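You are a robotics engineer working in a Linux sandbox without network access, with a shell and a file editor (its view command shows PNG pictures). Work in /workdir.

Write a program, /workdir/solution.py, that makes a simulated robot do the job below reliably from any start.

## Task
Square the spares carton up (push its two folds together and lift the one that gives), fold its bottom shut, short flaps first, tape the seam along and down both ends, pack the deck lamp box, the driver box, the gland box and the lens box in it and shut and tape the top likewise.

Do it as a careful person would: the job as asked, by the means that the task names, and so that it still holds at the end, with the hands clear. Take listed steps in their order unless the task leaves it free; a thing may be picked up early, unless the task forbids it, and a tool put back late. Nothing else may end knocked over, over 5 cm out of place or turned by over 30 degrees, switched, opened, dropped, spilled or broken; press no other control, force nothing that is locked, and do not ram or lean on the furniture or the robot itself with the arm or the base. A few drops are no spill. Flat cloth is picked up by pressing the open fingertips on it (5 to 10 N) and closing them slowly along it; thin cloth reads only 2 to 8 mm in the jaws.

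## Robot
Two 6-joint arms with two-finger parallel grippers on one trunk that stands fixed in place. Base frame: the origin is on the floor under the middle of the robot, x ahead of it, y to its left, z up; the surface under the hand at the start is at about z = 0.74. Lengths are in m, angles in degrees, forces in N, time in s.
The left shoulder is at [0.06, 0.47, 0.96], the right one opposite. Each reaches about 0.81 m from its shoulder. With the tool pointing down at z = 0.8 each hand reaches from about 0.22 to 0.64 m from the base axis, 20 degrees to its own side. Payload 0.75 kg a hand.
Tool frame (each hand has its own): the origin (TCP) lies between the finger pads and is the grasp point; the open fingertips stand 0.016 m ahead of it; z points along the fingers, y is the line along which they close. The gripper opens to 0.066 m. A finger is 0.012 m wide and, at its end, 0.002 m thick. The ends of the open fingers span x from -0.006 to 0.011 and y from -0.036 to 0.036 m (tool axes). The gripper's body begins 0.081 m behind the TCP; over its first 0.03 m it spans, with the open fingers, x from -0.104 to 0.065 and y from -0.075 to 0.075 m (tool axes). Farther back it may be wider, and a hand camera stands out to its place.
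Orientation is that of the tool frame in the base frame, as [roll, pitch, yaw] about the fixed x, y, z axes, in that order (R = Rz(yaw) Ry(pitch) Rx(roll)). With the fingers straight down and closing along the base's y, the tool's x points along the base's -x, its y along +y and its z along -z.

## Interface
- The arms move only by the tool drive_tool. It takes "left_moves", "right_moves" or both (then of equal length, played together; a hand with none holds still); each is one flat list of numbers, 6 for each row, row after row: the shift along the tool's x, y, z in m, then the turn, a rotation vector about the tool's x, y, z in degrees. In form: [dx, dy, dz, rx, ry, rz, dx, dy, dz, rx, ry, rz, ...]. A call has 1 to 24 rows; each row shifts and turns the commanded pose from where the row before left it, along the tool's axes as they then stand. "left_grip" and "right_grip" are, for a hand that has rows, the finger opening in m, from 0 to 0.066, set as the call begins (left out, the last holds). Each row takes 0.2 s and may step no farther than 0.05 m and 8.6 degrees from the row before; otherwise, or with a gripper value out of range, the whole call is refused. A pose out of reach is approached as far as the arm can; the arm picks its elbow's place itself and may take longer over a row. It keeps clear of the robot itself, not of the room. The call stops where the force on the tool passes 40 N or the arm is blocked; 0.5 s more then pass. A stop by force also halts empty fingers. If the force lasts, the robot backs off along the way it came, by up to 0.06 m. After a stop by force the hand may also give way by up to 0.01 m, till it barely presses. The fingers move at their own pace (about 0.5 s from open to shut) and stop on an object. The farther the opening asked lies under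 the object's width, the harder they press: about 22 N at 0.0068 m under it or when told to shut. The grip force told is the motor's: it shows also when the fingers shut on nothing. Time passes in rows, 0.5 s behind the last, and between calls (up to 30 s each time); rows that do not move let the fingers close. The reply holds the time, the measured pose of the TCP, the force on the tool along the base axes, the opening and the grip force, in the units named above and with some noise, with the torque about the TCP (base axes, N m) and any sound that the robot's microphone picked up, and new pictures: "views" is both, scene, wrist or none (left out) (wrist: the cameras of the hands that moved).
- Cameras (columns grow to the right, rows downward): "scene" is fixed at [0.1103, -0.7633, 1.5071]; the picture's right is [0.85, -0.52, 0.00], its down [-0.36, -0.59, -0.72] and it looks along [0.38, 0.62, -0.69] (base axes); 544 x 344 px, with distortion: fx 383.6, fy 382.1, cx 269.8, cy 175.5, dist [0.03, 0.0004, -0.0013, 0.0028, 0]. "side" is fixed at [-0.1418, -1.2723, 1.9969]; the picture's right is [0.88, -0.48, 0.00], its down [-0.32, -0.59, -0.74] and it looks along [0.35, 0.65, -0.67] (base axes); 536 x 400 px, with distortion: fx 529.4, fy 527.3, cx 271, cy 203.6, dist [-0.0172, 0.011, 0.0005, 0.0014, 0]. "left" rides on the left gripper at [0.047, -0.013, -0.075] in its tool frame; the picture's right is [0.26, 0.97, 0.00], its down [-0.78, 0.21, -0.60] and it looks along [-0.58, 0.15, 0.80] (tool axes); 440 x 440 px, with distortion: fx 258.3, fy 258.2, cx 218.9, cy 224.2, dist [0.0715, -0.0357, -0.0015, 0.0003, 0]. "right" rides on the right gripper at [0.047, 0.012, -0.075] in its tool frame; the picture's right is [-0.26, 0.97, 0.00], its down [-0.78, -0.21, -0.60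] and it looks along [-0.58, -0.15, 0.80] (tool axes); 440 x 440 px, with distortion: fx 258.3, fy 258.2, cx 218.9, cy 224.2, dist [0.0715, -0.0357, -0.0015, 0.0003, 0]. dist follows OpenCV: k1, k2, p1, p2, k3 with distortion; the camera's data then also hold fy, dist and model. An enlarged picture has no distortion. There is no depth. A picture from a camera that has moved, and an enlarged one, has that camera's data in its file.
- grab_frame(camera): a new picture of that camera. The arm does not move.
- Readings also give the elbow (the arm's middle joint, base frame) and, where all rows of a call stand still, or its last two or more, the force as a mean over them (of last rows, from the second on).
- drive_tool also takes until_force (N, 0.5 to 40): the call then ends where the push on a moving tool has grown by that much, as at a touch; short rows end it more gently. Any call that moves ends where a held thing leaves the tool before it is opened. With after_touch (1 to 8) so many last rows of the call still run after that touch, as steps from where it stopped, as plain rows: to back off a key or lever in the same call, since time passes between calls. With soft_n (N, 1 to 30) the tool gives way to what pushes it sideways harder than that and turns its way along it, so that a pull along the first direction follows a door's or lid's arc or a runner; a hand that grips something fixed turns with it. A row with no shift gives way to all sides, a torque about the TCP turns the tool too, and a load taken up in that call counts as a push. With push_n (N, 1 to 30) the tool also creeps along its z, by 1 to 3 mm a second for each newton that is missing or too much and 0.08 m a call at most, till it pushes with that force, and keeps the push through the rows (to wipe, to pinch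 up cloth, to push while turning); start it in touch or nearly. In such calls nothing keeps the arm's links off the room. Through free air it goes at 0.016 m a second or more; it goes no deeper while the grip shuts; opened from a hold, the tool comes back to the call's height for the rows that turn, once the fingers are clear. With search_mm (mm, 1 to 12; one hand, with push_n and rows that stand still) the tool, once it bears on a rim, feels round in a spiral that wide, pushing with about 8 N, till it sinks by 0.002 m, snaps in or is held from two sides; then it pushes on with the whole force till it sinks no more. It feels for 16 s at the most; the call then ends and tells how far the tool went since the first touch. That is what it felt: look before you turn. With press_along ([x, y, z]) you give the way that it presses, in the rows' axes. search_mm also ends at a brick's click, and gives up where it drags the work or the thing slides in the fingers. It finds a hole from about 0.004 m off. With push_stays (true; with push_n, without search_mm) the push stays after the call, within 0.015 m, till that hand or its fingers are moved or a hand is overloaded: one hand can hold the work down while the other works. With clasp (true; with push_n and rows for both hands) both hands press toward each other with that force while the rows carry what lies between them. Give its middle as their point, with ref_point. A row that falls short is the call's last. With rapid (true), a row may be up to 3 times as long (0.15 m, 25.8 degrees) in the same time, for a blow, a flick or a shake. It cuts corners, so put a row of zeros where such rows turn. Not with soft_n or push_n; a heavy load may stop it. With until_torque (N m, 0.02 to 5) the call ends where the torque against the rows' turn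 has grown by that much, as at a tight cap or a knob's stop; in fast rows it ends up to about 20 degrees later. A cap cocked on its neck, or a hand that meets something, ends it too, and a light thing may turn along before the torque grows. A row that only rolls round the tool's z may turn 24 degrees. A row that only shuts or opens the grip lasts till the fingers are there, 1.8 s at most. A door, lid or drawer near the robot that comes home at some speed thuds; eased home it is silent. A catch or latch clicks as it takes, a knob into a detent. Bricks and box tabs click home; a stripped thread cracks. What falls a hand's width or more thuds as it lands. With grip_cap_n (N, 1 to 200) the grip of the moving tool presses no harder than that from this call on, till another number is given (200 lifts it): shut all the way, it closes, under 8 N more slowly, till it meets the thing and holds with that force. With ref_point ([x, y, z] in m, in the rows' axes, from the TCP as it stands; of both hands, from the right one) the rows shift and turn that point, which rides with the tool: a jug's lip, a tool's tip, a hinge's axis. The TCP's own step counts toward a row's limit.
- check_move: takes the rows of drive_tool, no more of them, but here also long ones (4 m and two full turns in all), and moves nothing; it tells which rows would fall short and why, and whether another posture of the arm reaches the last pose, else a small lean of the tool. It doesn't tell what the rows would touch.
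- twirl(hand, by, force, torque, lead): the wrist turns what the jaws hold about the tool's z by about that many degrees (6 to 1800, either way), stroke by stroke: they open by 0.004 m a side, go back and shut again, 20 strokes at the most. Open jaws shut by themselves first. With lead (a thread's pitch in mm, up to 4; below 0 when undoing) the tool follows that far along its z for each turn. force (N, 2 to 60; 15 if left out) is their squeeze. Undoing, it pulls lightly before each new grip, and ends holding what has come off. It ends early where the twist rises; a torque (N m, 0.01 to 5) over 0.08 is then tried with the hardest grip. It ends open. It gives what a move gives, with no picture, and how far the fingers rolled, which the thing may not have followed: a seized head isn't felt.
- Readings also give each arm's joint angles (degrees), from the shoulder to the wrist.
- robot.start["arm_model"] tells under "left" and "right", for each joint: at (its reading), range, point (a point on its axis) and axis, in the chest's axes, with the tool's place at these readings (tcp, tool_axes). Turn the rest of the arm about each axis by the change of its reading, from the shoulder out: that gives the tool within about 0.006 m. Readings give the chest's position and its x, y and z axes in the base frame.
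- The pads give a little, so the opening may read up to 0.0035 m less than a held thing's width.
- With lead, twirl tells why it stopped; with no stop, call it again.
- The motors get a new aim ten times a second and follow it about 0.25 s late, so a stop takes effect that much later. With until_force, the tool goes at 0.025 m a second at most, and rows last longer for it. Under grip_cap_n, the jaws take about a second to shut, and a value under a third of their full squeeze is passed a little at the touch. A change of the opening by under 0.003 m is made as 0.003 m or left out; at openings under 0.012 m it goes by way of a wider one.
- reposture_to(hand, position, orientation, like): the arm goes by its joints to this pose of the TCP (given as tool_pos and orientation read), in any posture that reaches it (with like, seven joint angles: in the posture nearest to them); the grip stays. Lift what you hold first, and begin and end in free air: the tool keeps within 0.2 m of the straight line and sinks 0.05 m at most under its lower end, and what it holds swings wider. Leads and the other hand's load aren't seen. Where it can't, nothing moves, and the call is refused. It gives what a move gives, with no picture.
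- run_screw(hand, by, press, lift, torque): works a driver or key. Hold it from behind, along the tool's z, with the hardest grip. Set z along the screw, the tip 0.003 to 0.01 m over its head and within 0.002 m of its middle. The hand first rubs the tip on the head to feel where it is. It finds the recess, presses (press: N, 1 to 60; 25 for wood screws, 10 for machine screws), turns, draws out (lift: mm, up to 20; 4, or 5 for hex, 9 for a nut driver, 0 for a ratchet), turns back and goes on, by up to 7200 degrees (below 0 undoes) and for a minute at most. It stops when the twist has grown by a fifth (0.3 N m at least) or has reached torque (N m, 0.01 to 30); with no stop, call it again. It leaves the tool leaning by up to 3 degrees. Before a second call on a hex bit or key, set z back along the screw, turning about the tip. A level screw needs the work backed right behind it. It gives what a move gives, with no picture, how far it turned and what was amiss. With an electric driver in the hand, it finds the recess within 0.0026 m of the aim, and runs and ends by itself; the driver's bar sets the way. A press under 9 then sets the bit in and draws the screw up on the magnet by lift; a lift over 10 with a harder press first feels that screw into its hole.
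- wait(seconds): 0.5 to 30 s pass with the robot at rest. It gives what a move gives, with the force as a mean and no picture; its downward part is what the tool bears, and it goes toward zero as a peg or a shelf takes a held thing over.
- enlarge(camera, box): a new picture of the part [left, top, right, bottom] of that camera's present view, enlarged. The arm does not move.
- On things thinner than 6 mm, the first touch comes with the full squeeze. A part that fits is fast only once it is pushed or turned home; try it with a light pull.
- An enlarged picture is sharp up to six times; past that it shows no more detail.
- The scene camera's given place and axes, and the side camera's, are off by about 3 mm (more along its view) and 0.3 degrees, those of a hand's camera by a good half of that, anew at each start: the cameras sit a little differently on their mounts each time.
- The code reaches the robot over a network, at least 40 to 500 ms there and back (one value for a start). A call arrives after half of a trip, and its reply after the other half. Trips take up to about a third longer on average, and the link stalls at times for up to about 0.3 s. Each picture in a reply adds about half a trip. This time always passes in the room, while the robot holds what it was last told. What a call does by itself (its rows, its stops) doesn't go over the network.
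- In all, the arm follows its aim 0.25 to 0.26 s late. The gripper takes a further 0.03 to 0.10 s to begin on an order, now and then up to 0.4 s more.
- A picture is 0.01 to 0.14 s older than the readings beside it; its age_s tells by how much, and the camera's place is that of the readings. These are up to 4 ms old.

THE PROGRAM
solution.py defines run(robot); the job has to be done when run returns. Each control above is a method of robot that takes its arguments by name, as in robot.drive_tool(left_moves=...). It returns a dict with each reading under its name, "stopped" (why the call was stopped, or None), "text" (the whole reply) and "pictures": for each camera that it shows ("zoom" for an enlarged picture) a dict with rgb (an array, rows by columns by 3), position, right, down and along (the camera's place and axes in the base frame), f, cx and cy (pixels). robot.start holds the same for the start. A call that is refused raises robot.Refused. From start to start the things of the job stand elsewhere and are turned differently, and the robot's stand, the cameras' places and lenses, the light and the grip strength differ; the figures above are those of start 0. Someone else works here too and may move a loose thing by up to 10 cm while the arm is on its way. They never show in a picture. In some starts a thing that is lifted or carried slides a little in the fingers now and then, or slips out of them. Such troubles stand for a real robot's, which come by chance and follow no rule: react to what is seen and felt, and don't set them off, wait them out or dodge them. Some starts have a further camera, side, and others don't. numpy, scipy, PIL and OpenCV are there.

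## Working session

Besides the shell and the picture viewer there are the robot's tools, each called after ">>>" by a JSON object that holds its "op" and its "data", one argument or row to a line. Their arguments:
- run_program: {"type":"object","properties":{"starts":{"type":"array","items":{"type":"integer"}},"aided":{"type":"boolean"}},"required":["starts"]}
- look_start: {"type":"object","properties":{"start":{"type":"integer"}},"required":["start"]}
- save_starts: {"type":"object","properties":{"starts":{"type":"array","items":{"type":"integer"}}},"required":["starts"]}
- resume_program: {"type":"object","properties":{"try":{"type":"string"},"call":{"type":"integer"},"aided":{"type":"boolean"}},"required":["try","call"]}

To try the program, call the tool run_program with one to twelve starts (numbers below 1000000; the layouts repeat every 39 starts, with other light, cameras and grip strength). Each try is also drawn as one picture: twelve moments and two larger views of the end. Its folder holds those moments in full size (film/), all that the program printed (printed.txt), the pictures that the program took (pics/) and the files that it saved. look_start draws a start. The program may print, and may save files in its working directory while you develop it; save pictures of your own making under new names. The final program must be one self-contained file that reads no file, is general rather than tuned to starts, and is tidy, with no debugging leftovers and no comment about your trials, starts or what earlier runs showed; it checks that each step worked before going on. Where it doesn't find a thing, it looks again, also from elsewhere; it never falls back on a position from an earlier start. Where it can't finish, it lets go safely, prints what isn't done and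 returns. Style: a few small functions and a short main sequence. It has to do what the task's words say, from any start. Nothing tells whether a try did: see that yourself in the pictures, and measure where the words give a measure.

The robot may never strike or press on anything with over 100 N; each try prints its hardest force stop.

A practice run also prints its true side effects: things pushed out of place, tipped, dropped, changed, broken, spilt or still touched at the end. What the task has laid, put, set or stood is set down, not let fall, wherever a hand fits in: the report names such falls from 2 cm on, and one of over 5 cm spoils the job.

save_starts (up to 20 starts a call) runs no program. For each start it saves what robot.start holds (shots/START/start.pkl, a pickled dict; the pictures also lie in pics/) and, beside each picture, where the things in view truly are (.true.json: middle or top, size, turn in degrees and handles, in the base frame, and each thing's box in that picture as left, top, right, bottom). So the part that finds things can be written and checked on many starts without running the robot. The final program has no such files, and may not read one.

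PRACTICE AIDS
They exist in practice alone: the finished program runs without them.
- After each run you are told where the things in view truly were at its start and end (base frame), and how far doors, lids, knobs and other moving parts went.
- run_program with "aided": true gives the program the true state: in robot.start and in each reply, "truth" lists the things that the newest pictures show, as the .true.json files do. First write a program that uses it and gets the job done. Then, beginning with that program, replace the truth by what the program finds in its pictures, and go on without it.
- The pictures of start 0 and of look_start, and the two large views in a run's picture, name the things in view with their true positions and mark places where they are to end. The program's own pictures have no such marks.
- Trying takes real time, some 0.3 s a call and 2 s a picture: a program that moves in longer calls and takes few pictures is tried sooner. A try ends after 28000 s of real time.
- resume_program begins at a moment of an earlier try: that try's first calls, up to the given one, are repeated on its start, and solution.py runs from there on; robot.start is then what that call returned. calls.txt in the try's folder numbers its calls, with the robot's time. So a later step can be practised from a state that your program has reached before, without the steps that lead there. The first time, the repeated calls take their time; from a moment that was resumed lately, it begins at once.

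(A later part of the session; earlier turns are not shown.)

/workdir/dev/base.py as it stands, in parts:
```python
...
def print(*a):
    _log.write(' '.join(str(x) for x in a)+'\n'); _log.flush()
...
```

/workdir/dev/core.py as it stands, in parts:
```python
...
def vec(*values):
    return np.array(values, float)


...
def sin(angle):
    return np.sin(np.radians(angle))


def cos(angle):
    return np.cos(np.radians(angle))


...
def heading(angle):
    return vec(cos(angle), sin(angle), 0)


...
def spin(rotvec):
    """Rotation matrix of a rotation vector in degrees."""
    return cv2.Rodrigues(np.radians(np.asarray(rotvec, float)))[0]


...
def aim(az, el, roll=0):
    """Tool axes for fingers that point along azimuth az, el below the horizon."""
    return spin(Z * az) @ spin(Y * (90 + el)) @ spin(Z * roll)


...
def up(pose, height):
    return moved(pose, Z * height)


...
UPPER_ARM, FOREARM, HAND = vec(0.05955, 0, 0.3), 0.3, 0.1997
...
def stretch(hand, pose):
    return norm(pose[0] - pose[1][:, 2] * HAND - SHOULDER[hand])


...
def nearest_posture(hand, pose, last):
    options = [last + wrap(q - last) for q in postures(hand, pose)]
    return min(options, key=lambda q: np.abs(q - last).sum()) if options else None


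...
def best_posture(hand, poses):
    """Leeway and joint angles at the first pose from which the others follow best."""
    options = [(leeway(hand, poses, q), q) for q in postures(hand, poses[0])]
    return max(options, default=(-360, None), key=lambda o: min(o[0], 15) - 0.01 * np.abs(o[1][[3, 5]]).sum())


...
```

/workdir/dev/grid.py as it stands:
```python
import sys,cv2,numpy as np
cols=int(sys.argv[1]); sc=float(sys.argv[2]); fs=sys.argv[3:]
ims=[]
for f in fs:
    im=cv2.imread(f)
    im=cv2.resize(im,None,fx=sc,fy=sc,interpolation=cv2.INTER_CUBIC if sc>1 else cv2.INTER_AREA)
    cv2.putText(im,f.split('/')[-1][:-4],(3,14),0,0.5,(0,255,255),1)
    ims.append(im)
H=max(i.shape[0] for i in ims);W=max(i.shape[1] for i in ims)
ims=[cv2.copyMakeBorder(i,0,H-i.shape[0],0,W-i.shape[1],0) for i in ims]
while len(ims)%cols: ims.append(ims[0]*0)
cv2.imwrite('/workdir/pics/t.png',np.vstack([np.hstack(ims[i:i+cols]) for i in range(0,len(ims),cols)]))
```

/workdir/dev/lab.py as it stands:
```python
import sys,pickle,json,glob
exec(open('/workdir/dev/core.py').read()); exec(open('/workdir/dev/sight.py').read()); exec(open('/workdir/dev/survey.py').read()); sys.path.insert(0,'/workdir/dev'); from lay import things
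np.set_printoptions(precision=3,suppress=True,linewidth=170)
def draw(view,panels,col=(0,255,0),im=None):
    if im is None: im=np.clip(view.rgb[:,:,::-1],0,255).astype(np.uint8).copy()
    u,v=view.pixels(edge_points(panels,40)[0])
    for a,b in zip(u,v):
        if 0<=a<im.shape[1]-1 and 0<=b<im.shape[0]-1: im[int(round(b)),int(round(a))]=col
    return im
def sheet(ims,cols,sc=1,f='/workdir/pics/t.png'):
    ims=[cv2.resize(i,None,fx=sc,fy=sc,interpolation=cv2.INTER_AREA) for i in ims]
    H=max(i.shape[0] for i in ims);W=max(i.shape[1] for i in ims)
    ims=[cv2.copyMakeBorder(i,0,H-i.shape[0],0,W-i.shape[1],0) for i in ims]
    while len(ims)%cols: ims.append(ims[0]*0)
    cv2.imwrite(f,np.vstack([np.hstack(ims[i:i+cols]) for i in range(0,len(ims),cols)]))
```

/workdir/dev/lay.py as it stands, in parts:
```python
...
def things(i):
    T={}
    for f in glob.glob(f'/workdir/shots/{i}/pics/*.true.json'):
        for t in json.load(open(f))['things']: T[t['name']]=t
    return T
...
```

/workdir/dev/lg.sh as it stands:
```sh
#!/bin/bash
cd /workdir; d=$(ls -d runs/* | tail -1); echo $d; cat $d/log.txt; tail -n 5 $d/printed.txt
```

>>> {"op": "resume_program", "data": {
  "try": "034_start10",
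  "call": 73,
  "aided": true
}}

```text
start 10: the program ran to its end; ended at 156 s after 14 calls; force stops 0; side effects: none; picture: runs/035_start10/film.png
truly, at the start (base frame, m): spares carton middle [0.38, -0.175, 0.742], turned -90.0 degrees; deck lamp box middle [0.283, 0.039, 0.761], turned -50.0 degrees; spares carton inside top [0.335, -0.175, 0.818], turned -90.0 degrees; driver box middle [0.468, 0.174, 0.755], turned -34.0 degrees; gland box middle [0.332, 0.234, 0.756], turned 122.0 degrees; lens box middle [0.59, 0.064, 0.753], turned 79.0 degrees; spares carton left bottom flap middle [0.295, -0.14, 0.748], turned to 0.0 degrees (shut 90.0, open 0.0); spares carton left wall middle [0.38, -0.14, 0.748], turned to 2.0 degrees (shut 90.0, open 0.0); spares carton front bottom flap middle [0.291, -0.175, 0.742], turned to 0.0 degrees (shut 90.0, open 0.0); spares carton left top flap middle [0.465, -0.14, 0.748], turned to 0.0 degrees (shut 90.0, open 0.0); spares carton back bottom flap middle [0.291, -0.325, 0.751], turned to 0.0 degrees (shut 90.0, open 0.0); spares carton front top flap middle [0.469, -0.175, 0.742], turned to 0.0 degrees (shut 90.0, open 0.0); spares carton back wall middle [0.38, -0.325, 0.751], turned to 178.0 degrees (shut 90.0, open 0.0); spares carton right bottom flap middle [0.295, -0.36, 0.744], turned to -0.0 degrees (shut 90.0, open 0.0); spares carton right wall middle [0.38, -0.36, 0.744], turned to 2.0 degrees (shut 90.0, open 0.0); spares carton back top flap middle [0.469, -0.325, 0.751], turned to 0.0 degrees (shut 90.0, open 0.0)
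truly, at the end (base frame, m): spares carton middle [0.278, -0.046, 0.866], turned -83.0 degrees; deck lamp box middle [0.472, 0.282, 0.761], turned -90.0 degrees; spares carton inside top [0.354, -0.036, 0.911], turned -83.0 degrees; driver box middle [0.382, 0.282, 0.755], turned -91.0 degrees; gland box middle [0.292, 0.28, 0.756], turned 0.0 degrees; lens box middle [0.59, 0.064, 0.753], turned 79.0 degrees; spares carton right wall middle [0.369, -0.148, 0.866], turned to 89.4 degrees (shut 90.0, open 0.0); spares carton left wall middle [0.34, 0.074, 0.866], turned to 89.4 degrees (shut 90.0, open 0.0); spares carton right bottom flap middle [0.368, -0.148, 0.951], turned to -0.0 degrees (shut 90.0, open 0.0); spares carton left bottom flap middle [0.34, 0.074, 0.951], turned to 0.0 degrees (shut 90.0, open 0.0); spares carton left top flap middle [0.34, 0.074, 0.782], turned to 0.0 degrees (shut 90.0, open 0.0); spares carton right top flap middle [0.368, -0.148, 0.782], turned to 0.0 degrees (shut 90.0, open 0.0); spares carton back wall middle [0.43, -0.028, 0.866], turned to 90.5 degrees (shut 90.0, open 0.0); spares carton back bottom flap middle [0.43, -0.028, 0.955], turned to 0.0 degrees (shut 90.0, open 0.0); spares carton back top flap middle [0.43, -0.028, 0.778], turned to 0.3 degrees (shut 90.0, open 0.0); spares carton front bottom flap middle [0.278, -0.046, 0.955], turned to 0.1 degrees (shut 90.0, open 0.0)
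truly, parts that move: spares carton left bottom flap turns from 90 (shut) to 0 (open) degrees: 0 at the start, 0 to 0 on the way, 0 at the end; spares carton left wall turns from 90 (shut) to 0 (open) degrees: 2 at the start, 2 to 135 on the way, 89.4 at the end; spares carton front bottom flap turns from 90 (shut) to 0 (open) degrees: 0 at the start, 0 to 0.1 on the way, 0.1 at the end; spares carton left top flap turns from 90 (shut) to 0 (open) degrees: 0 at the start, 0 to 0 on the way, 0 at the end; spares carton back bottom flap turns from 90 (shut) to 0 (open) degrees: 0 at the start, 0 to 0 on the way, 0 at the end; spares carton front top flap turns from 90 (shut) to 0 (open) degrees: 0 at the start, 0 to 0.2 on the way, 0.2 at the end; spares carton back wall turns from 90 (shut) to 0 (open) degrees: 178 at the start, 45 to 178 on the way, 90.5 at the end; spares carton right bottom flap turns from 90 (shut) to 0 (open) degrees: -0 at the start, -0 to -0 on the way, -0 at the end
```

```bash
cd /workdir; dev/lg.sh; d=$(ls -d runs/* | tail -1); python3 dev/grid.py 2 0.8 $d/a.png $d/b.png
```

```text
runs/035_start10
resumed 0.0083 ../034_start10/hist.pkl call 73
== stand_up after call 73 t 135.3
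#74 R[384,-154,991] e[0,0,-1] F[0,0,-3]  | rw 88 c[0.369,-0.029,0.742] y-83 t0
#75 jump(19) R[385,-187,956] e[1,0,1] F[1,1,1]  | rw 88 c[0.369,-0.029,0.742] y-83 t0
#76 L[336,215,935] e[2,0,-3] F[0,-1,-4]  | rw 88 c[0.369,-0.029,0.742] y-83 t0
#77 jump(18) L[346,121,957] e[0,0,2] F[1,0,2]  | rw 88 c[0.369,-0.029,0.742] y-83 t0
#78 L[346,112,836] e[-1,1,1] F[-2,1,3] R[382,-178,836] e[-1,0,1] F[-2,-1,3]  | rw 88 c[0.369,-0.029,0.742] y-83 t0
#79 L[349,96,835] e[-1,2,0] F[-3,5,4] R[381,-162,835] e[0,-1,0] F[-2,-3,4]  | rw 88 c[0.37,-0.03,0.742] y-83 t0
#80 L[360,93,835] e[9,11,0] F[-7,23,10] R[392,-162,835] e[13,-14,0] F[-2,-20,6]  | rw 90 c[0.382,-0.035,0.742] y-83 t0
#81 L[360,93,855] e[9,12,-10] F[0,16,-8] R[396,-160,865] e[16,-13,0] F[6,-17,-4]  | rw 86 c[0.383,-0.033,0.766] y-82 t3
#82 L[359,94,881] e[4,12,-8] F[-7,24,1] R[394,-162,887] e[10,-14,-2] F[-1,-24,2]  | rw 90 c[0.283,-0.047,0.881] y-83 t90
#85 L[360,92,870] e[5,10,-2] F[-6,23,7] R[395,-163,870] e[11,-16,-2] F[-1,-26,4]  | rw 90 c[0.284,-0.049,0.868] y-83 t90
#86 L[351,116,871] e[0,-1,-1] F[4,-2,-5] R[389,-181,873] e[1,1,1] F[4,2,-4]  | rw 89 c[0.278,-0.046,0.866] y-83 t90
spares carton [0.278, -0.046, 0.866]
left wall [0.34, 0.074, 0.866]
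back wall [0.43, -0.028, 0.866]
right wall [0.369, -0.148, 0.866]
```

View /workdir/pics/t.png

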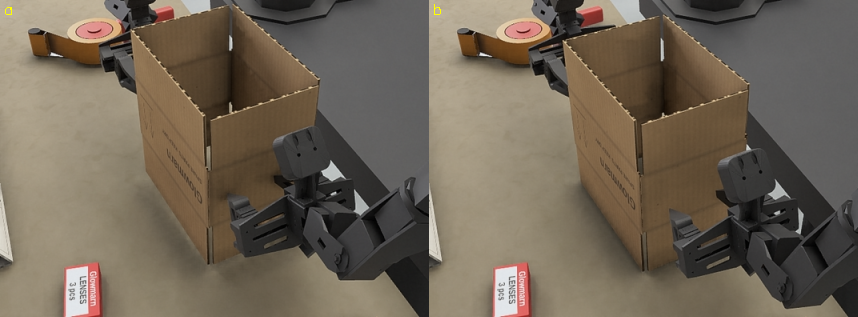

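```bash
cat > /tmp/c.py <<'E'
exec(open('/workdir/dev/lab.py').read())
ROLLER=vec(0.1415,-0.05,0)
def gun_pose(P,az,phi,e):
    t=heading(az); hd=Z*cos(phi)+t*sin(phi); tr=t*cos(phi)-Z*sin(phi)
    G=np.c_[-hd,-tr,np.cross(hd,tr)]
    return P+G@(vec(-0.045,-0.018,-0.005)-ROLLER), G@aim(0,e)
def path(c,az,top,e,p0=-50,p1=65):
    t=heading(az); c=vec(*c,top)
    K=[(-0.15,-0.06,p0),(-0.124,-0.06,p0),(-0.124,0,p0),(-0.11,0.012,p0+20),(0,0.012,10),(0.11,0.012,p1-20),(0.124,0,p1),(0.124,-0.06,p1),(0.124,-0.06,35),(0.16,-0.04,35)]
    return [gun_pose(c+t*s+Z*z,az,ph,e) for s,z,ph in K]
for e in (78,100):
  for az in (90,105,120,135,150):
    o=[]
    for c in ((0.37,-0.03),(0.37,-0.1),(0.37,-0.17),(0.42,-0.03),(0.42,-0.1),(0.42,-0.17)):
        r=[]
        for top in (0.917,0.842):
            P=path(c,az,top,e); m,q=best_posture('right',P); W=np.array([p[0]-HAND*p[1][:,2] for p in P])
            r.append((m,W[:,0].min(),W[W[:,0]<0.24,2].min(initial=2),max(stretch('right',p) for p in P)))
        o.append('%4d x%.2f z%.2f s%.2f'%(min(r[0][0],r[1][0]),r[0][1],r[1][2],max(r[0][3],r[1][3])))
    print(e,az,' | '.join(o))
E
python3 /tmp/c.py; cd /workdir; python3 dev/grid.py 2 1 shots/0/pics/000_side.png shots/10/pics/000_side.png
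```

```text
78 90 -360 x0.18 z0.90 s0.77 | -360 x0.18 z0.90 s0.70 | -360 x0.18 z0.90 s0.63 | -360 x0.23 z0.90 s0.78 | -360 x0.23 z0.90 s0.71 | -360 x0.23 z0.90 s0.65
78 105 -360 x0.10 z0.91 s0.70 | -360 x0.10 z0.91 s0.63 | -100 x0.10 z0.91 s0.56 | -360 x0.15 z0.91 s0.71 | -360 x0.15 z0.91 s0.64 |  -99 x0.15 z0.91 s0.57
78 120 -360 x0.05 z0.91 s0.63 |  -97 x0.05 z0.91 s0.56 |  -93 x0.05 z0.91 s0.49 | -360 x0.10 z0.91 s0.63 |  -96 x0.10 z0.91 s0.56 |  -91 x0.10 z0.91 s0.49
78 135  -93 x0.01 z0.91 s0.54 |  -87 x0.01 z0.91 s0.47 |  -84 x0.01 z0.91 s0.43 |  -91 x0.06 z0.91 s0.54 |  -84 x0.06 z0.91 s0.47 |  -79 x0.06 z0.91 s0.48
78 150  -77 x0.00 z0.91 s0.53 |  -73 x0.00 z0.91 s0.52 |  -71 x0.00 z0.91 s0.52 |  -72 x0.05 z0.91 s0.58 |  -65 x0.05 z0.91 s0.57 |  -61 x0.05 z0.91 s0.57
100 90 -360 x0.18 z0.86 s0.70 | -360 x0.18 z0.86 s0.63 | -360 x0.18 z0.86 s0.57 | -360 x0.23 z0.86 s0.71 | -360 x0.23 z0.86 s0.65 |    0 x0.23 z0.86 s0.58
100 105 -360 x0.12 z0.88 s0.64 |    0 x0.12 z0.88 s0.57 |  -74 x0.12 z0.88 s0.50 | -360 x0.17 z0.88 s0.65 |   -2 x0.17 z0.88 s0.58 |  -71 x0.17 z0.88 s0.51
100 120  -75 x0.08 z0.88 s0.57 |  -67 x0.08 z0.88 s0.50 |  -62 x0.08 z0.88 s0.43 |  -73 x0.13 z0.88 s0.57 |  -62 x0.13 z0.88 s0.50 |  -56 x0.13 z0.88 s0.43
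100 135  -55 x0.06 z0.88 s0.49 |  -50 x0.06 z0.88 s0.42 |  -47 x0.06 z0.88 s0.39 |  -49 x0.11 z0.88 s0.49 |  -43 x0.11 z0.88 s0.44 |  -38 x0.11 z0.88 s0.44
100 150  -32 x0.06 z0.88 s0.49 |  -30 x0.06 z0.88 s0.48 |  -29 x0.06 z0.88 s0.47 |  -23 x0.11 z0.88 s0.54 |  -20 x0.11 z0.88 s0.53 |  -16 x0.11 z0.88 s0.52
```

View /workdir/pics/t.png

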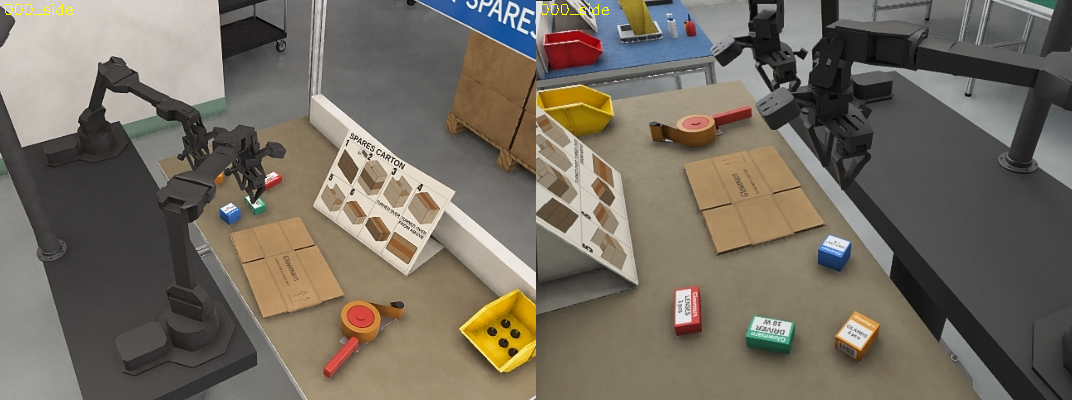

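```bash
cat > /tmp/c.py <<'E'
exec(open('/workdir/dev/lab.py').read())
ROLLER=vec(0.1415,-0.05,0)
def gun_pose(P,az,phi,e,roll):
    t=heading(az); hd=Z*cos(phi)+t*sin(phi); tr=t*cos(phi)-Z*sin(phi)
    G=np.c_[-hd,-tr,np.cross(hd,tr)]
    return P+G@(vec(-0.045,-0.018,-0.005)-ROLLER), G@aim(0,e,roll)
def path(c,az,top,e,roll,p0=-45,p1=60):
    t=heading(az); c=vec(*c,top)
    K=[(-0.15,-0.055,p0),(-0.124,-0.055,p0),(-0.124,0,p0),(-0.11,0.012,p0+20),(0,0.012,10),(0.11,0.012,p1-15),(0.124,0,p1),(0.124,-0.055,p1),(0.124,-0.055,35),(0.16,-0.04,35)]
    return [gun_pose(c+t*s+Z*z,az,ph,e,roll) for s,z,ph in K]
for roll in (0,180):
 for e in (60,78,100,115):
  for az in (100,120,135,150):
    o=[];ok=0
    for c in ((0.37,-0.03),(0.37,-0.1),(0.37,-0.17),(0.42,-0.1)):
        r=[]
        for top in (0.917,0.842):
            P=path(c,az,top,e,roll); m,q=best_posture('right',P); W=np.array([p[0]-HAND*p[1][:,2] for p in P])
            q5=[]
            if m>-300:
                for p in P: q=nearest_posture('right',p,q); q5.append(abs(q[4]))
            r.append((m,W[:,0].min(),W[W[:,0]<0.24,2].min(initial=2),max(stretch('right',p) for p in P),min(q5,default=0)))
        ok=max(ok,min(r[0][0],r[1][0])+5)
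        o.append('%4d x%.2f z%.2f s%.2f w%2d'%(min(r[0][0],r[1][0]),r[0][1],r[1][2],max(r[0][3],r[1][3]),min(r[0][4],r[1][4])))
    if ok>0: print(roll,e,az,' | '.join(o))
import sys
for roll,e in ((180,78),(180,100),(180,115),(0,100)):
    o=[]
    for i in range(39):
        t=things(i).get('red tape gun')
        if t:
            G=spin(Z*t['yaw']); P=(t['centre']+G@vec(-0.045,-0.018,-0.005),G@aim(0,e,roll)); m,q=best_posture('right',[up(P,0.1),P]); o.append((int(m),int(q[3]),int(q[5])) if q is not None else None)
    print(roll,e,o[:14],min(x[0] if x else -360 for x in o))
E
python3 /tmp/c.py
```

```text
0 100 100 -360 x0.14 z0.87 s0.65 w 0 |    0 x0.14 z0.87 s0.58 w62 |  -77 x0.14 z0.87 s0.51 w55 |   -2 x0.19 z0.89 s0.59 w59
0 115 100 -360 x0.16 z0.84 s0.62 w 0 |    5 x0.16 z0.84 s0.55 w57 |    4 x0.16 z0.84 s0.48 w63 |    3 x0.21 z0.87 s0.56 w52
0 115 120    8 x0.12 z0.87 s0.53 w49 |   -2 x0.12 z0.87 s0.47 w56 |  -39 x0.12 z0.87 s0.40 w63 |   -4 x0.17 z0.87 s0.47 w53
0 115 150  -11 x0.11 z0.87 s0.48 w57 |   -9 x0.11 z0.87 s0.46 w64 |   -7 x0.11 z0.87 s0.45 w69 |   -1 x0.16 z0.87 s0.51 w61
180 60 150   -2 x-0.02 z0.96 s0.57 w 7 |  -31 x-0.02 z0.96 s0.56 w 7 |  -36 x-0.02 z0.96 s0.56 w15 | -360 x0.03 z0.96 s0.61 w 0
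180 78 100 -360 x0.13 z0.93 s0.72 w 0 | -360 x0.13 z0.93 s0.65 w 0 |   -1 x0.13 z0.93 s0.58 w14 | -360 x0.18 z0.93 s0.66 w 0
180 78 120 -360 x0.05 z0.93 s0.62 w 0 |    7 x0.05 z0.93 s0.55 w25 |    1 x0.05 z0.93 s0.48 w28 |    8 x0.10 z0.93 s0.55 w26
180 78 135    5 x0.02 z0.93 s0.53 w19 |    2 x0.02 z0.93 s0.46 w14 |   -5 x0.02 z0.93 s0.42 w 8 |    2 x0.07 z0.93 s0.46 w 9
180 78 150    1 x0.01 z0.93 s0.52 w 8 |    4 x0.01 z0.93 s0.51 w15 |    2 x0.01 z0.93 s0.51 w24 |    8 x0.06 z0.93 s0.56 w19
180 100 100 -360 x0.14 z0.87 s0.65 w 0 |    0 x0.14 z0.87 s0.58 w62 |   -3 x0.14 z0.87 s0.51 w55 |   -2 x0.19 z0.89 s0.59 w59
180 100 120    7 x0.08 z0.89 s0.56 w52 |   17 x0.08 z0.89 s0.49 w53 |   16 x0.08 z0.89 s0.42 w51 |   18 x0.13 z0.89 s0.49 w48
180 100 135   20 x0.07 z0.89 s0.48 w44 |   23 x0.07 z0.89 s0.41 w46 |   23 x0.07 z0.89 s0.38 w47 |   23 x0.12 z0.89 s0.43 w44
180 100 150   17 x0.07 z0.89 s0.48 w44 |   19 x0.07 z0.89 s0.47 w49 |   18 x0.07 z0.89 s0.47 w51 |   12 x0.12 z0.89 s0.52 w47
180 115 100 -360 x0.16 z0.84 s0.62 w 0 |   -9 x0.16 z0.84 s0.55 w57 |  -16 x0.16 z0.84 s0.48 w63 |   -2 x0.21 z0.87 s0.56 w52
180 115 120    8 x0.12 z0.87 s0.53 w49 |    3 x0.12 z0.87 s0.47 w56 |    0 x0.12 z0.87 s0.40 w63 |   11 x0.17 z0.87 s0.47 w53
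180 115 135   18 x0.11 z0.87 s0.47 w51 |   15 x0.11 z0.87 s0.40 w59 |    9 x0.11 z0.87 s0.38 w66 |   18 x0.16 z0.87 s0.43 w57
180 115 150   13 x0.11 z0.87 s0.48 w57 |   12 x0.11 z0.87 s0.46 w64 |    1 x0.11 z0.87 s0.45 w69 |    9 x0.16 z0.87 s0.51 w61
180 78 [(26, 14, 101), (26, 9, 136), (26, 12, 119), (26, 11, 128), (26, 13, 119), (25, 10, 139), (25, 12, 126), (26, 14, 110)] 25
180 100 [(26, -9, 124), (22, -5, 150), (27, -7, 136), (25, -6, 146), (26, -7, 143), (16, -4, 156), (24, -6, 147), (26, -8, 135)] 16
180 115 [(27, -20, 132), (18, -11, 153), (21, -16, 141), (19, -13, 151), (20, -15, 150), (11, -9, 160), (16, -13, 154), (25, -17, 143)] 11
0 100 [(26, -9, -55), (27, -5, -29), (27, -7, -43), (26, -6, -33), (26, -7, -36), (26, -4, -23), (26, -6, -32), (26, -8, -44)] 26
```

```bash
cd /workdir; ls dev runs | head -80; wc -l dev/*.py; cat dev/core.py
```

```text
dev:
base.py
core.py
dbg.py
fit.py
grid.py
kin.py
lab.py
lay.py
lg.sh
mk.sh
sight.py
steps.py
survey.py
vis.py

runs:
003_start7
004_start7
005_start7
006_start10
007_start10
008_start10
009_start10
010_start10
011_start7
012_start10
013_start10
014_start10
015_start10
016_start10
017_start10
018_start10
019_start10
020_start10
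021_start10
022_start10
023_start10
024_start48
024_start7
025_start10
026_start10
027_start10
028_start10
029_start10
030_start10
031_start10
032_start10
032_start24
032_start35
033_start10
033_start24
033_start35
034_start10
035_start10
  138 dev/base.py
  325 dev/core.py
   82 dev/dbg.py
   25 dev/fit.py
   12 dev/grid.py
   67 dev/kin.py
   15 dev/lab.py
   30 dev/lay.py
  130 dev/sight.py
   91 dev/steps.py
  130 dev/survey.py
   22 dev/vis.py
 1067 total
import itertools

import cv2
import numpy as np
from scipy import ndimage
from scipy.optimize import least_squares
from scipy.spatial.transform import Rotation

HANDS = ("left", "right")
TABLE = 0.74
OPEN = 0.066
TIP = 0.016


class Failed(Exception):
    """A step could not be done."""


# ---------------------------------------------------------------- geometry

def vec(*values):
    return np.array(values, float)


X, Y, Z = np.eye(3)


def sin(angle):
    return np.sin(np.radians(angle))


def cos(angle):
    return np.cos(np.radians(angle))


def wrap(angle, period=360):
    return (angle + period / 2) % period - period / 2


def norm(v):
    return float(np.linalg.norm(v))


def unit(v):
    return v / norm(v)


def heading(angle):
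    return vec(cos(angle), sin(angle), 0)


def azimuth(v):
    return float(np.degrees(np.arctan2(v[1], v[0])))


def spin(rotvec):
    """Rotation matrix of a rotation vector in degrees."""
    return cv2.Rodrigues(np.radians(np.asarray(rotvec, float)))[0]


def turn_of(matrix):
    return np.degrees(Rotation.from_matrix(matrix).as_rotvec())


def aim(az, el, roll=0):
    """Tool axes for fingers that point along azimuth az, el below the horizon."""
    return spin(Z * az) @ spin(Y * (90 + el)) @ spin(Z * roll)


def tips(point, axes):
    """Tool pose that has the middle of the fingertips at the point."""
    return point - TIP * axes[:, 2], axes


def moved(pose, shift):
    return pose[0] + shift, pose[1]


def up(pose, height):
    return moved(pose, Z * height)


def steps_between(a, b, step, turn):
    return int(max(norm(b[0] - a[0]) / step, norm(turn_of(a[1].T @ b[1])) / turn)) + 1


def blend(a, b, count):
    turn = turn_of(a[1].T @ b[1])
    return [(a[0] + (b[0] - a[0]) * i / count, a[1] @ spin(turn * i / count))
            for i in range(1, count + 1)]


# -------------------------------------------------------------- kinematics

SHOULDER = {"left": vec(0.06, 0.47, 0.96), "right": vec(0.06, -0.47, 0.96)}
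MIRROR = {"left": -1, "right": 1}
UPPER_ARM, FOREARM, HAND = vec(0.05955, 0, 0.3), 0.3, 0.1997
JOINT_LOW = vec(-175, -104, 2, -175, -105, -175)
JOINT_HIGH = vec(175, 70, 178, 175, 126, 175)
REACH = 0.598
SAG = vec(0, 0.205, 0.12, 0.9, 0.4, 0.9)
PLAY = vec(0.17, 0.24, 0.14, 0.18, 0.27, 0.18)
PLAY_PER_LOAD = vec(0, 0.125, 0.07, 0, 0, 0)


def chain(hand, q):
    """Elbow, wrist and tool positions and the axes of forearm, wrist and tool."""
    side = MIRROR[hand]
    upper = spin(Z * side * q[0]) @ spin(Y * q[1])
    fore = upper @ spin(Y * q[2])
    rolled = fore @ spin(Z * side * q[3])
    tool = rolled @ spin(Y * q[4]) @ spin(Z * side * q[5])
    elbow = SHOULDER[hand] + upper @ UPPER_ARM
    wrist = elbow + fore[:, 2] * FOREARM
    return elbow, wrist, wrist + tool[:, 2] * HAND, fore, rolled, tool


def forward(hand, q):
    parts = chain(hand, q)
    return parts[2], parts[5]


def stretch(hand, pose):
    return norm(pose[0] - pose[1][:, 2] * HAND - SHOULDER[hand])


def postures(hand, pose):
    """The two sets of joint angles that reach a pose, or none."""
    side, upper, span = MIRROR[hand], norm(UPPER_ARM), stretch(hand, pose)
    if not 0.15 < span < REACH:
        return []
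    d = pose[0] - pose[1][:, 2] * HAND - SHOULDER[hand]
    crank = np.arctan2(UPPER_ARM[0], UPPER_ARM[2])
    lift = np.arccos((upper ** 2 + span ** 2 - FOREARM ** 2) / (2 * upper * span))
    bend = np.arccos((span ** 2 - upper ** 2 - FOREARM ** 2) / (2 * upper * FOREARM))
    q1, q2, q3 = np.degrees([np.arctan2(d[1], d[0]),
                             np.arctan2(np.hypot(d[0], d[1]), d[2]) - lift - crank, bend + crank])
    m = (spin(Z * q1) @ spin(Y * (q2 + q3))).T @ pose[1]
    q4, q5, q6 = np.degrees([np.arctan2(m[1, 2], m[0, 2]), np.arccos(np.clip(m[2, 2], -1, 1)),
                             np.arctan2(m[2, 1], -m[2, 0])])
    return [vec(side * q1, q2, q3, side * q4, q5, side * q6),
            vec(side * q1, q2, q3, side * wrap(q4 + 180), -q5, side * wrap(q6 + 180))]


def nearest_posture(hand, pose, last):
    options = [last + wrap(q - last) for q in postures(hand, pose)]
    return min(options, key=lambda q: np.abs(q - last).sum()) if options else None


def leeway(hand, poses, q):
    """Degrees that the joints keep from their ends, and from a flip, along the poses."""
    least = min((q - JOINT_LOW).min(), (JOINT_HIGH - q).min())
    for a, b in zip(poses, poses[1:]):
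        for pose in blend(a, b, steps_between(a, b, 0.02, 4)):
            last, q = q, nearest_posture(hand, pose, q)
            if q is None:
                return -360
            least = min(least, (q - JOINT_LOW).min(), (JOINT_HIGH - q).min(), 30 - np.abs(q - last).max())
    return least


def best_posture(hand, poses):
    """Leeway and joint angles at the first pose from which the others follow best."""
    options = [(leeway(hand, poses, q), q) for q in postures(hand, poses[0])]
    return max(options, default=(-360, None), key=lambda o: min(o[0], 15) - 0.01 * np.abs(o[1][[3, 5]]).sum())


def gravity(hand, q, load):
    """Torque of the arm's weight and its load (kg, place in the tool) about each joint."""
    elbow, wrist, point, fore, rolled, tool = chain(hand, q)
    side, root = MIRROR[hand], SHOULDER[hand]
    masses = [((root + elbow) / 2, 0.8, 2), ((elbow + wrist) / 2, 0.6, 3),
              (wrist + 0.075 * tool[:, 2], 0.9, 6), (point + tool @ load[1], load[0], 6)]
    axes = [(root, Z), (root, fore[:, 1]), (elbow, fore[:, 1]), (wrist, side * fore[:, 2]),
            (wrist, rolled[:, 1]), (wrist, side * tool[:, 2])]
    return vec(*[sum(9.81 * mass * (axis[1] * (at - on)[0] - axis[0] * (at - on)[1])
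                     for at, mass, joints in masses if j < joints) for j, (on, axis) in enumerate(axes)])


# ------------------------------------------------------------------ motion

NO_LOAD = (0.0, vec(0, 0, 0))


class Arm:
    """Where an arm is meant to be, and the command that gets it there despite sag and friction."""

    def __init__(self, hand, reading):
        self.hand, self.load, self.errors = hand, NO_LOAD, np.zeros(12)
        self.reset(reading)

    def reset(self, reading, keep_command=False):
        self.sent, self.goal = self.sent if keep_command else pose_in(reading, self.hand), self.truly(reading)
        self.q = joints_in(reading, self.hand) + self.errors[:6]
        self.way = np.zeros(6)

    def truly(self, reading):
        return corrected(self.hand, joints_in(reading, self.hand), self.errors, pose_in(reading, self.hand))

    def command(self, pose, q=None):
        q = nearest_posture(self.hand, pose, self.q) if q is None else q
        if q is None:
            raise Failed(f"a place is out of the {self.hand} arm's reach")
        self.way = np.clip(self.way + (q - self.q) / 0.06, -1, 1)
        self.goal, self.q = pose, q
        torque = gravity(self.hand, q, self.load)
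        lead = self.way * (PLAY + PLAY_PER_LOAD * np.abs(torque)) - SAG * torque
        return moved(forward(self.hand, q + lead - self.errors[:6]), -self.errors[6:9])

    def row_to(self, pose):
        point, axes = self.sent
        self.sent = pose
        return [float(v) for v in (*(axes.T @ (pose[0] - point)), *turn_of(axes.T @ pose[1]))]


def pose_in(reading, hand):
    return (vec(*reading[hand + "_tool_pos"]),
            Rotation.from_euler("xyz", reading[hand + "_orientation"], degrees=True).as_matrix())


def joints_in(reading, hand):
    return np.delete(reading[hand + "_joint angles"], 2)


def corrected(hand, q, errors, pose):
    """Where something on the hand truly is, given the errors of the joints' zeros and of the arm's place."""
    read, true = forward(hand, q), forward(hand, q + errors[:6])
    turn = true[1] @ read[1].T
    return true[0] + errors[6:9] + turn @ (pose[0] - read[0]), turn @ pose[1]


class Rig:
    """Both arms, moved through poses in the base frame."""

    def __init__(self, robot):
        self.robot, self.reading = robot, robot.start
        self.arms = {hand: Arm(hand, robot.start) for hand in HANDS}

    def call(self, name, **arguments):
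        self.reading = getattr(self.robot, name)(**arguments)
        return self.reading

    def goal(self, hand):
        return self.arms[hand].goal

    def at(self, hand):
        return self.arms[hand].truly(self.reading)

    def force(self, hand):
        return vec(*self.reading[hand + "_ft_force"])

    def width(self, hand):
        return self.reading[hand + "_width"]

    def rows(self, paths, step, turn):
        """For each row to be played, its six numbers for each hand."""
        arms, rows = {hand: self.arms[hand] for hand in paths}, []
        for i in range(max(map(len, paths.values()))):
            ends = {hand: path[min(i, len(path) - 1)] for hand, path in paths.items()}
            count = max(steps_between(arms[h].goal, ends[h], step, turn) for h in arms)
            legs = {h: blend(arms[h].goal, ends[h], count) for h in arms}
            for k in range(count):
                sent = {h: arms[h].command(legs[h][k]) for h in arms}
                parts = max(steps_between(arms[h].sent, sent[h], 0.049, 8.5) for h in arms)
                split = {h: blend(arms[h].sent, sent[h], parts) for h in arms}
                rows += [{h: arms[h].row_to(split[h][n]) for h in arms} for n in range(parts)]
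        return rows

    def move(self, step=0.04, turn=7.5, rest=0, grips=None, **paths):
        """Take the named hands through their poses together; False if they were stopped."""
        paths = {hand: path if isinstance(path, list) else [path] for hand, path in paths.items()}
        for hand, path in paths.items():
            if leeway(hand, [self.goal(hand)] + path, self.arms[hand].q) == -360:
                raise Failed(f"a place is out of the {hand} arm's reach")
        rows = self.rows(paths, step, turn) + [{hand: [0.0] * 6 for hand in paths}] * rest
        extra = {hand + "_grip": width for hand, width in (grips or {}).items()}
        for i in range(0, len(rows), 24):
            moves = {hand + "_moves": [v for row in rows[i:i + 24] for v in row[hand]] for hand in paths}
            reading = self.call("drive_tool", **moves, **extra)
            if reading["stopped"] or "out of reach" in reading["text"]:
                for hand in paths:
                    self.arms[hand].reset(reading)
                return False
        return True

    def shift(self, step=0.04, **shifts):
        return self.move(step=step, **{hand: moved(self.goal(hand), by) for hand, by in shifts.items()})

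    def grip(self, **widths):
        return self.move(rest=2, grips=widths, **{hand: self.goal(hand) for hand in widths})

    def settle(self, tolerance=0.002, **poses):
        """Take out what the readings still show between the hands and these poses."""
        for _ in range(2):
            errors = {hand: pose[0] - self.at(hand)[0] for hand, pose in poses.items()}
            errors = {hand: np.clip(e, -0.015, 0.015) for hand, e in errors.items() if norm(e) > tolerance}
            if errors:
                self.shift(**errors)

    def reposture(self, hand, *poses):
        """Go by the joints to the first pose, in the posture that suits the others."""
        arm, q = self.arms[hand], best_posture(hand, poses)[1]
        if q is None:
            raise Failed(f"a place is out of the {hand} arm's reach")
        arm.sent = arm.command(poses[0], q)
        angles = Rotation.from_matrix(arm.sent[1]).as_euler("xyz", degrees=True)
        reading = self.call("reposture_to", hand=hand, position=arm.sent[0].tolist(),
                            orientation=angles.tolist(), like=np.insert(q, 2, 0).tolist())
        if reading["stopped"]:
            arm.reset(reading)

    def travel(self, hand, *poses):
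        """Go through free air to the first pose, ready to follow the others."""
        if leeway(hand, [self.goal(hand), *poses], self.arms[hand].q) > 8:
            self.move(**{hand: poses[0]})
        else:
            self.reposture(hand, *poses)

    def look(self, camera):
        """A new picture, with its camera where it truly is."""
        view = View(self.robot.grab_frame(camera=camera)["pictures"][camera])
        if camera in HANDS:
            view.mount(camera, joints_in(self.reading, camera))
            view.correct(self.arms[camera].errors)
        return view
```

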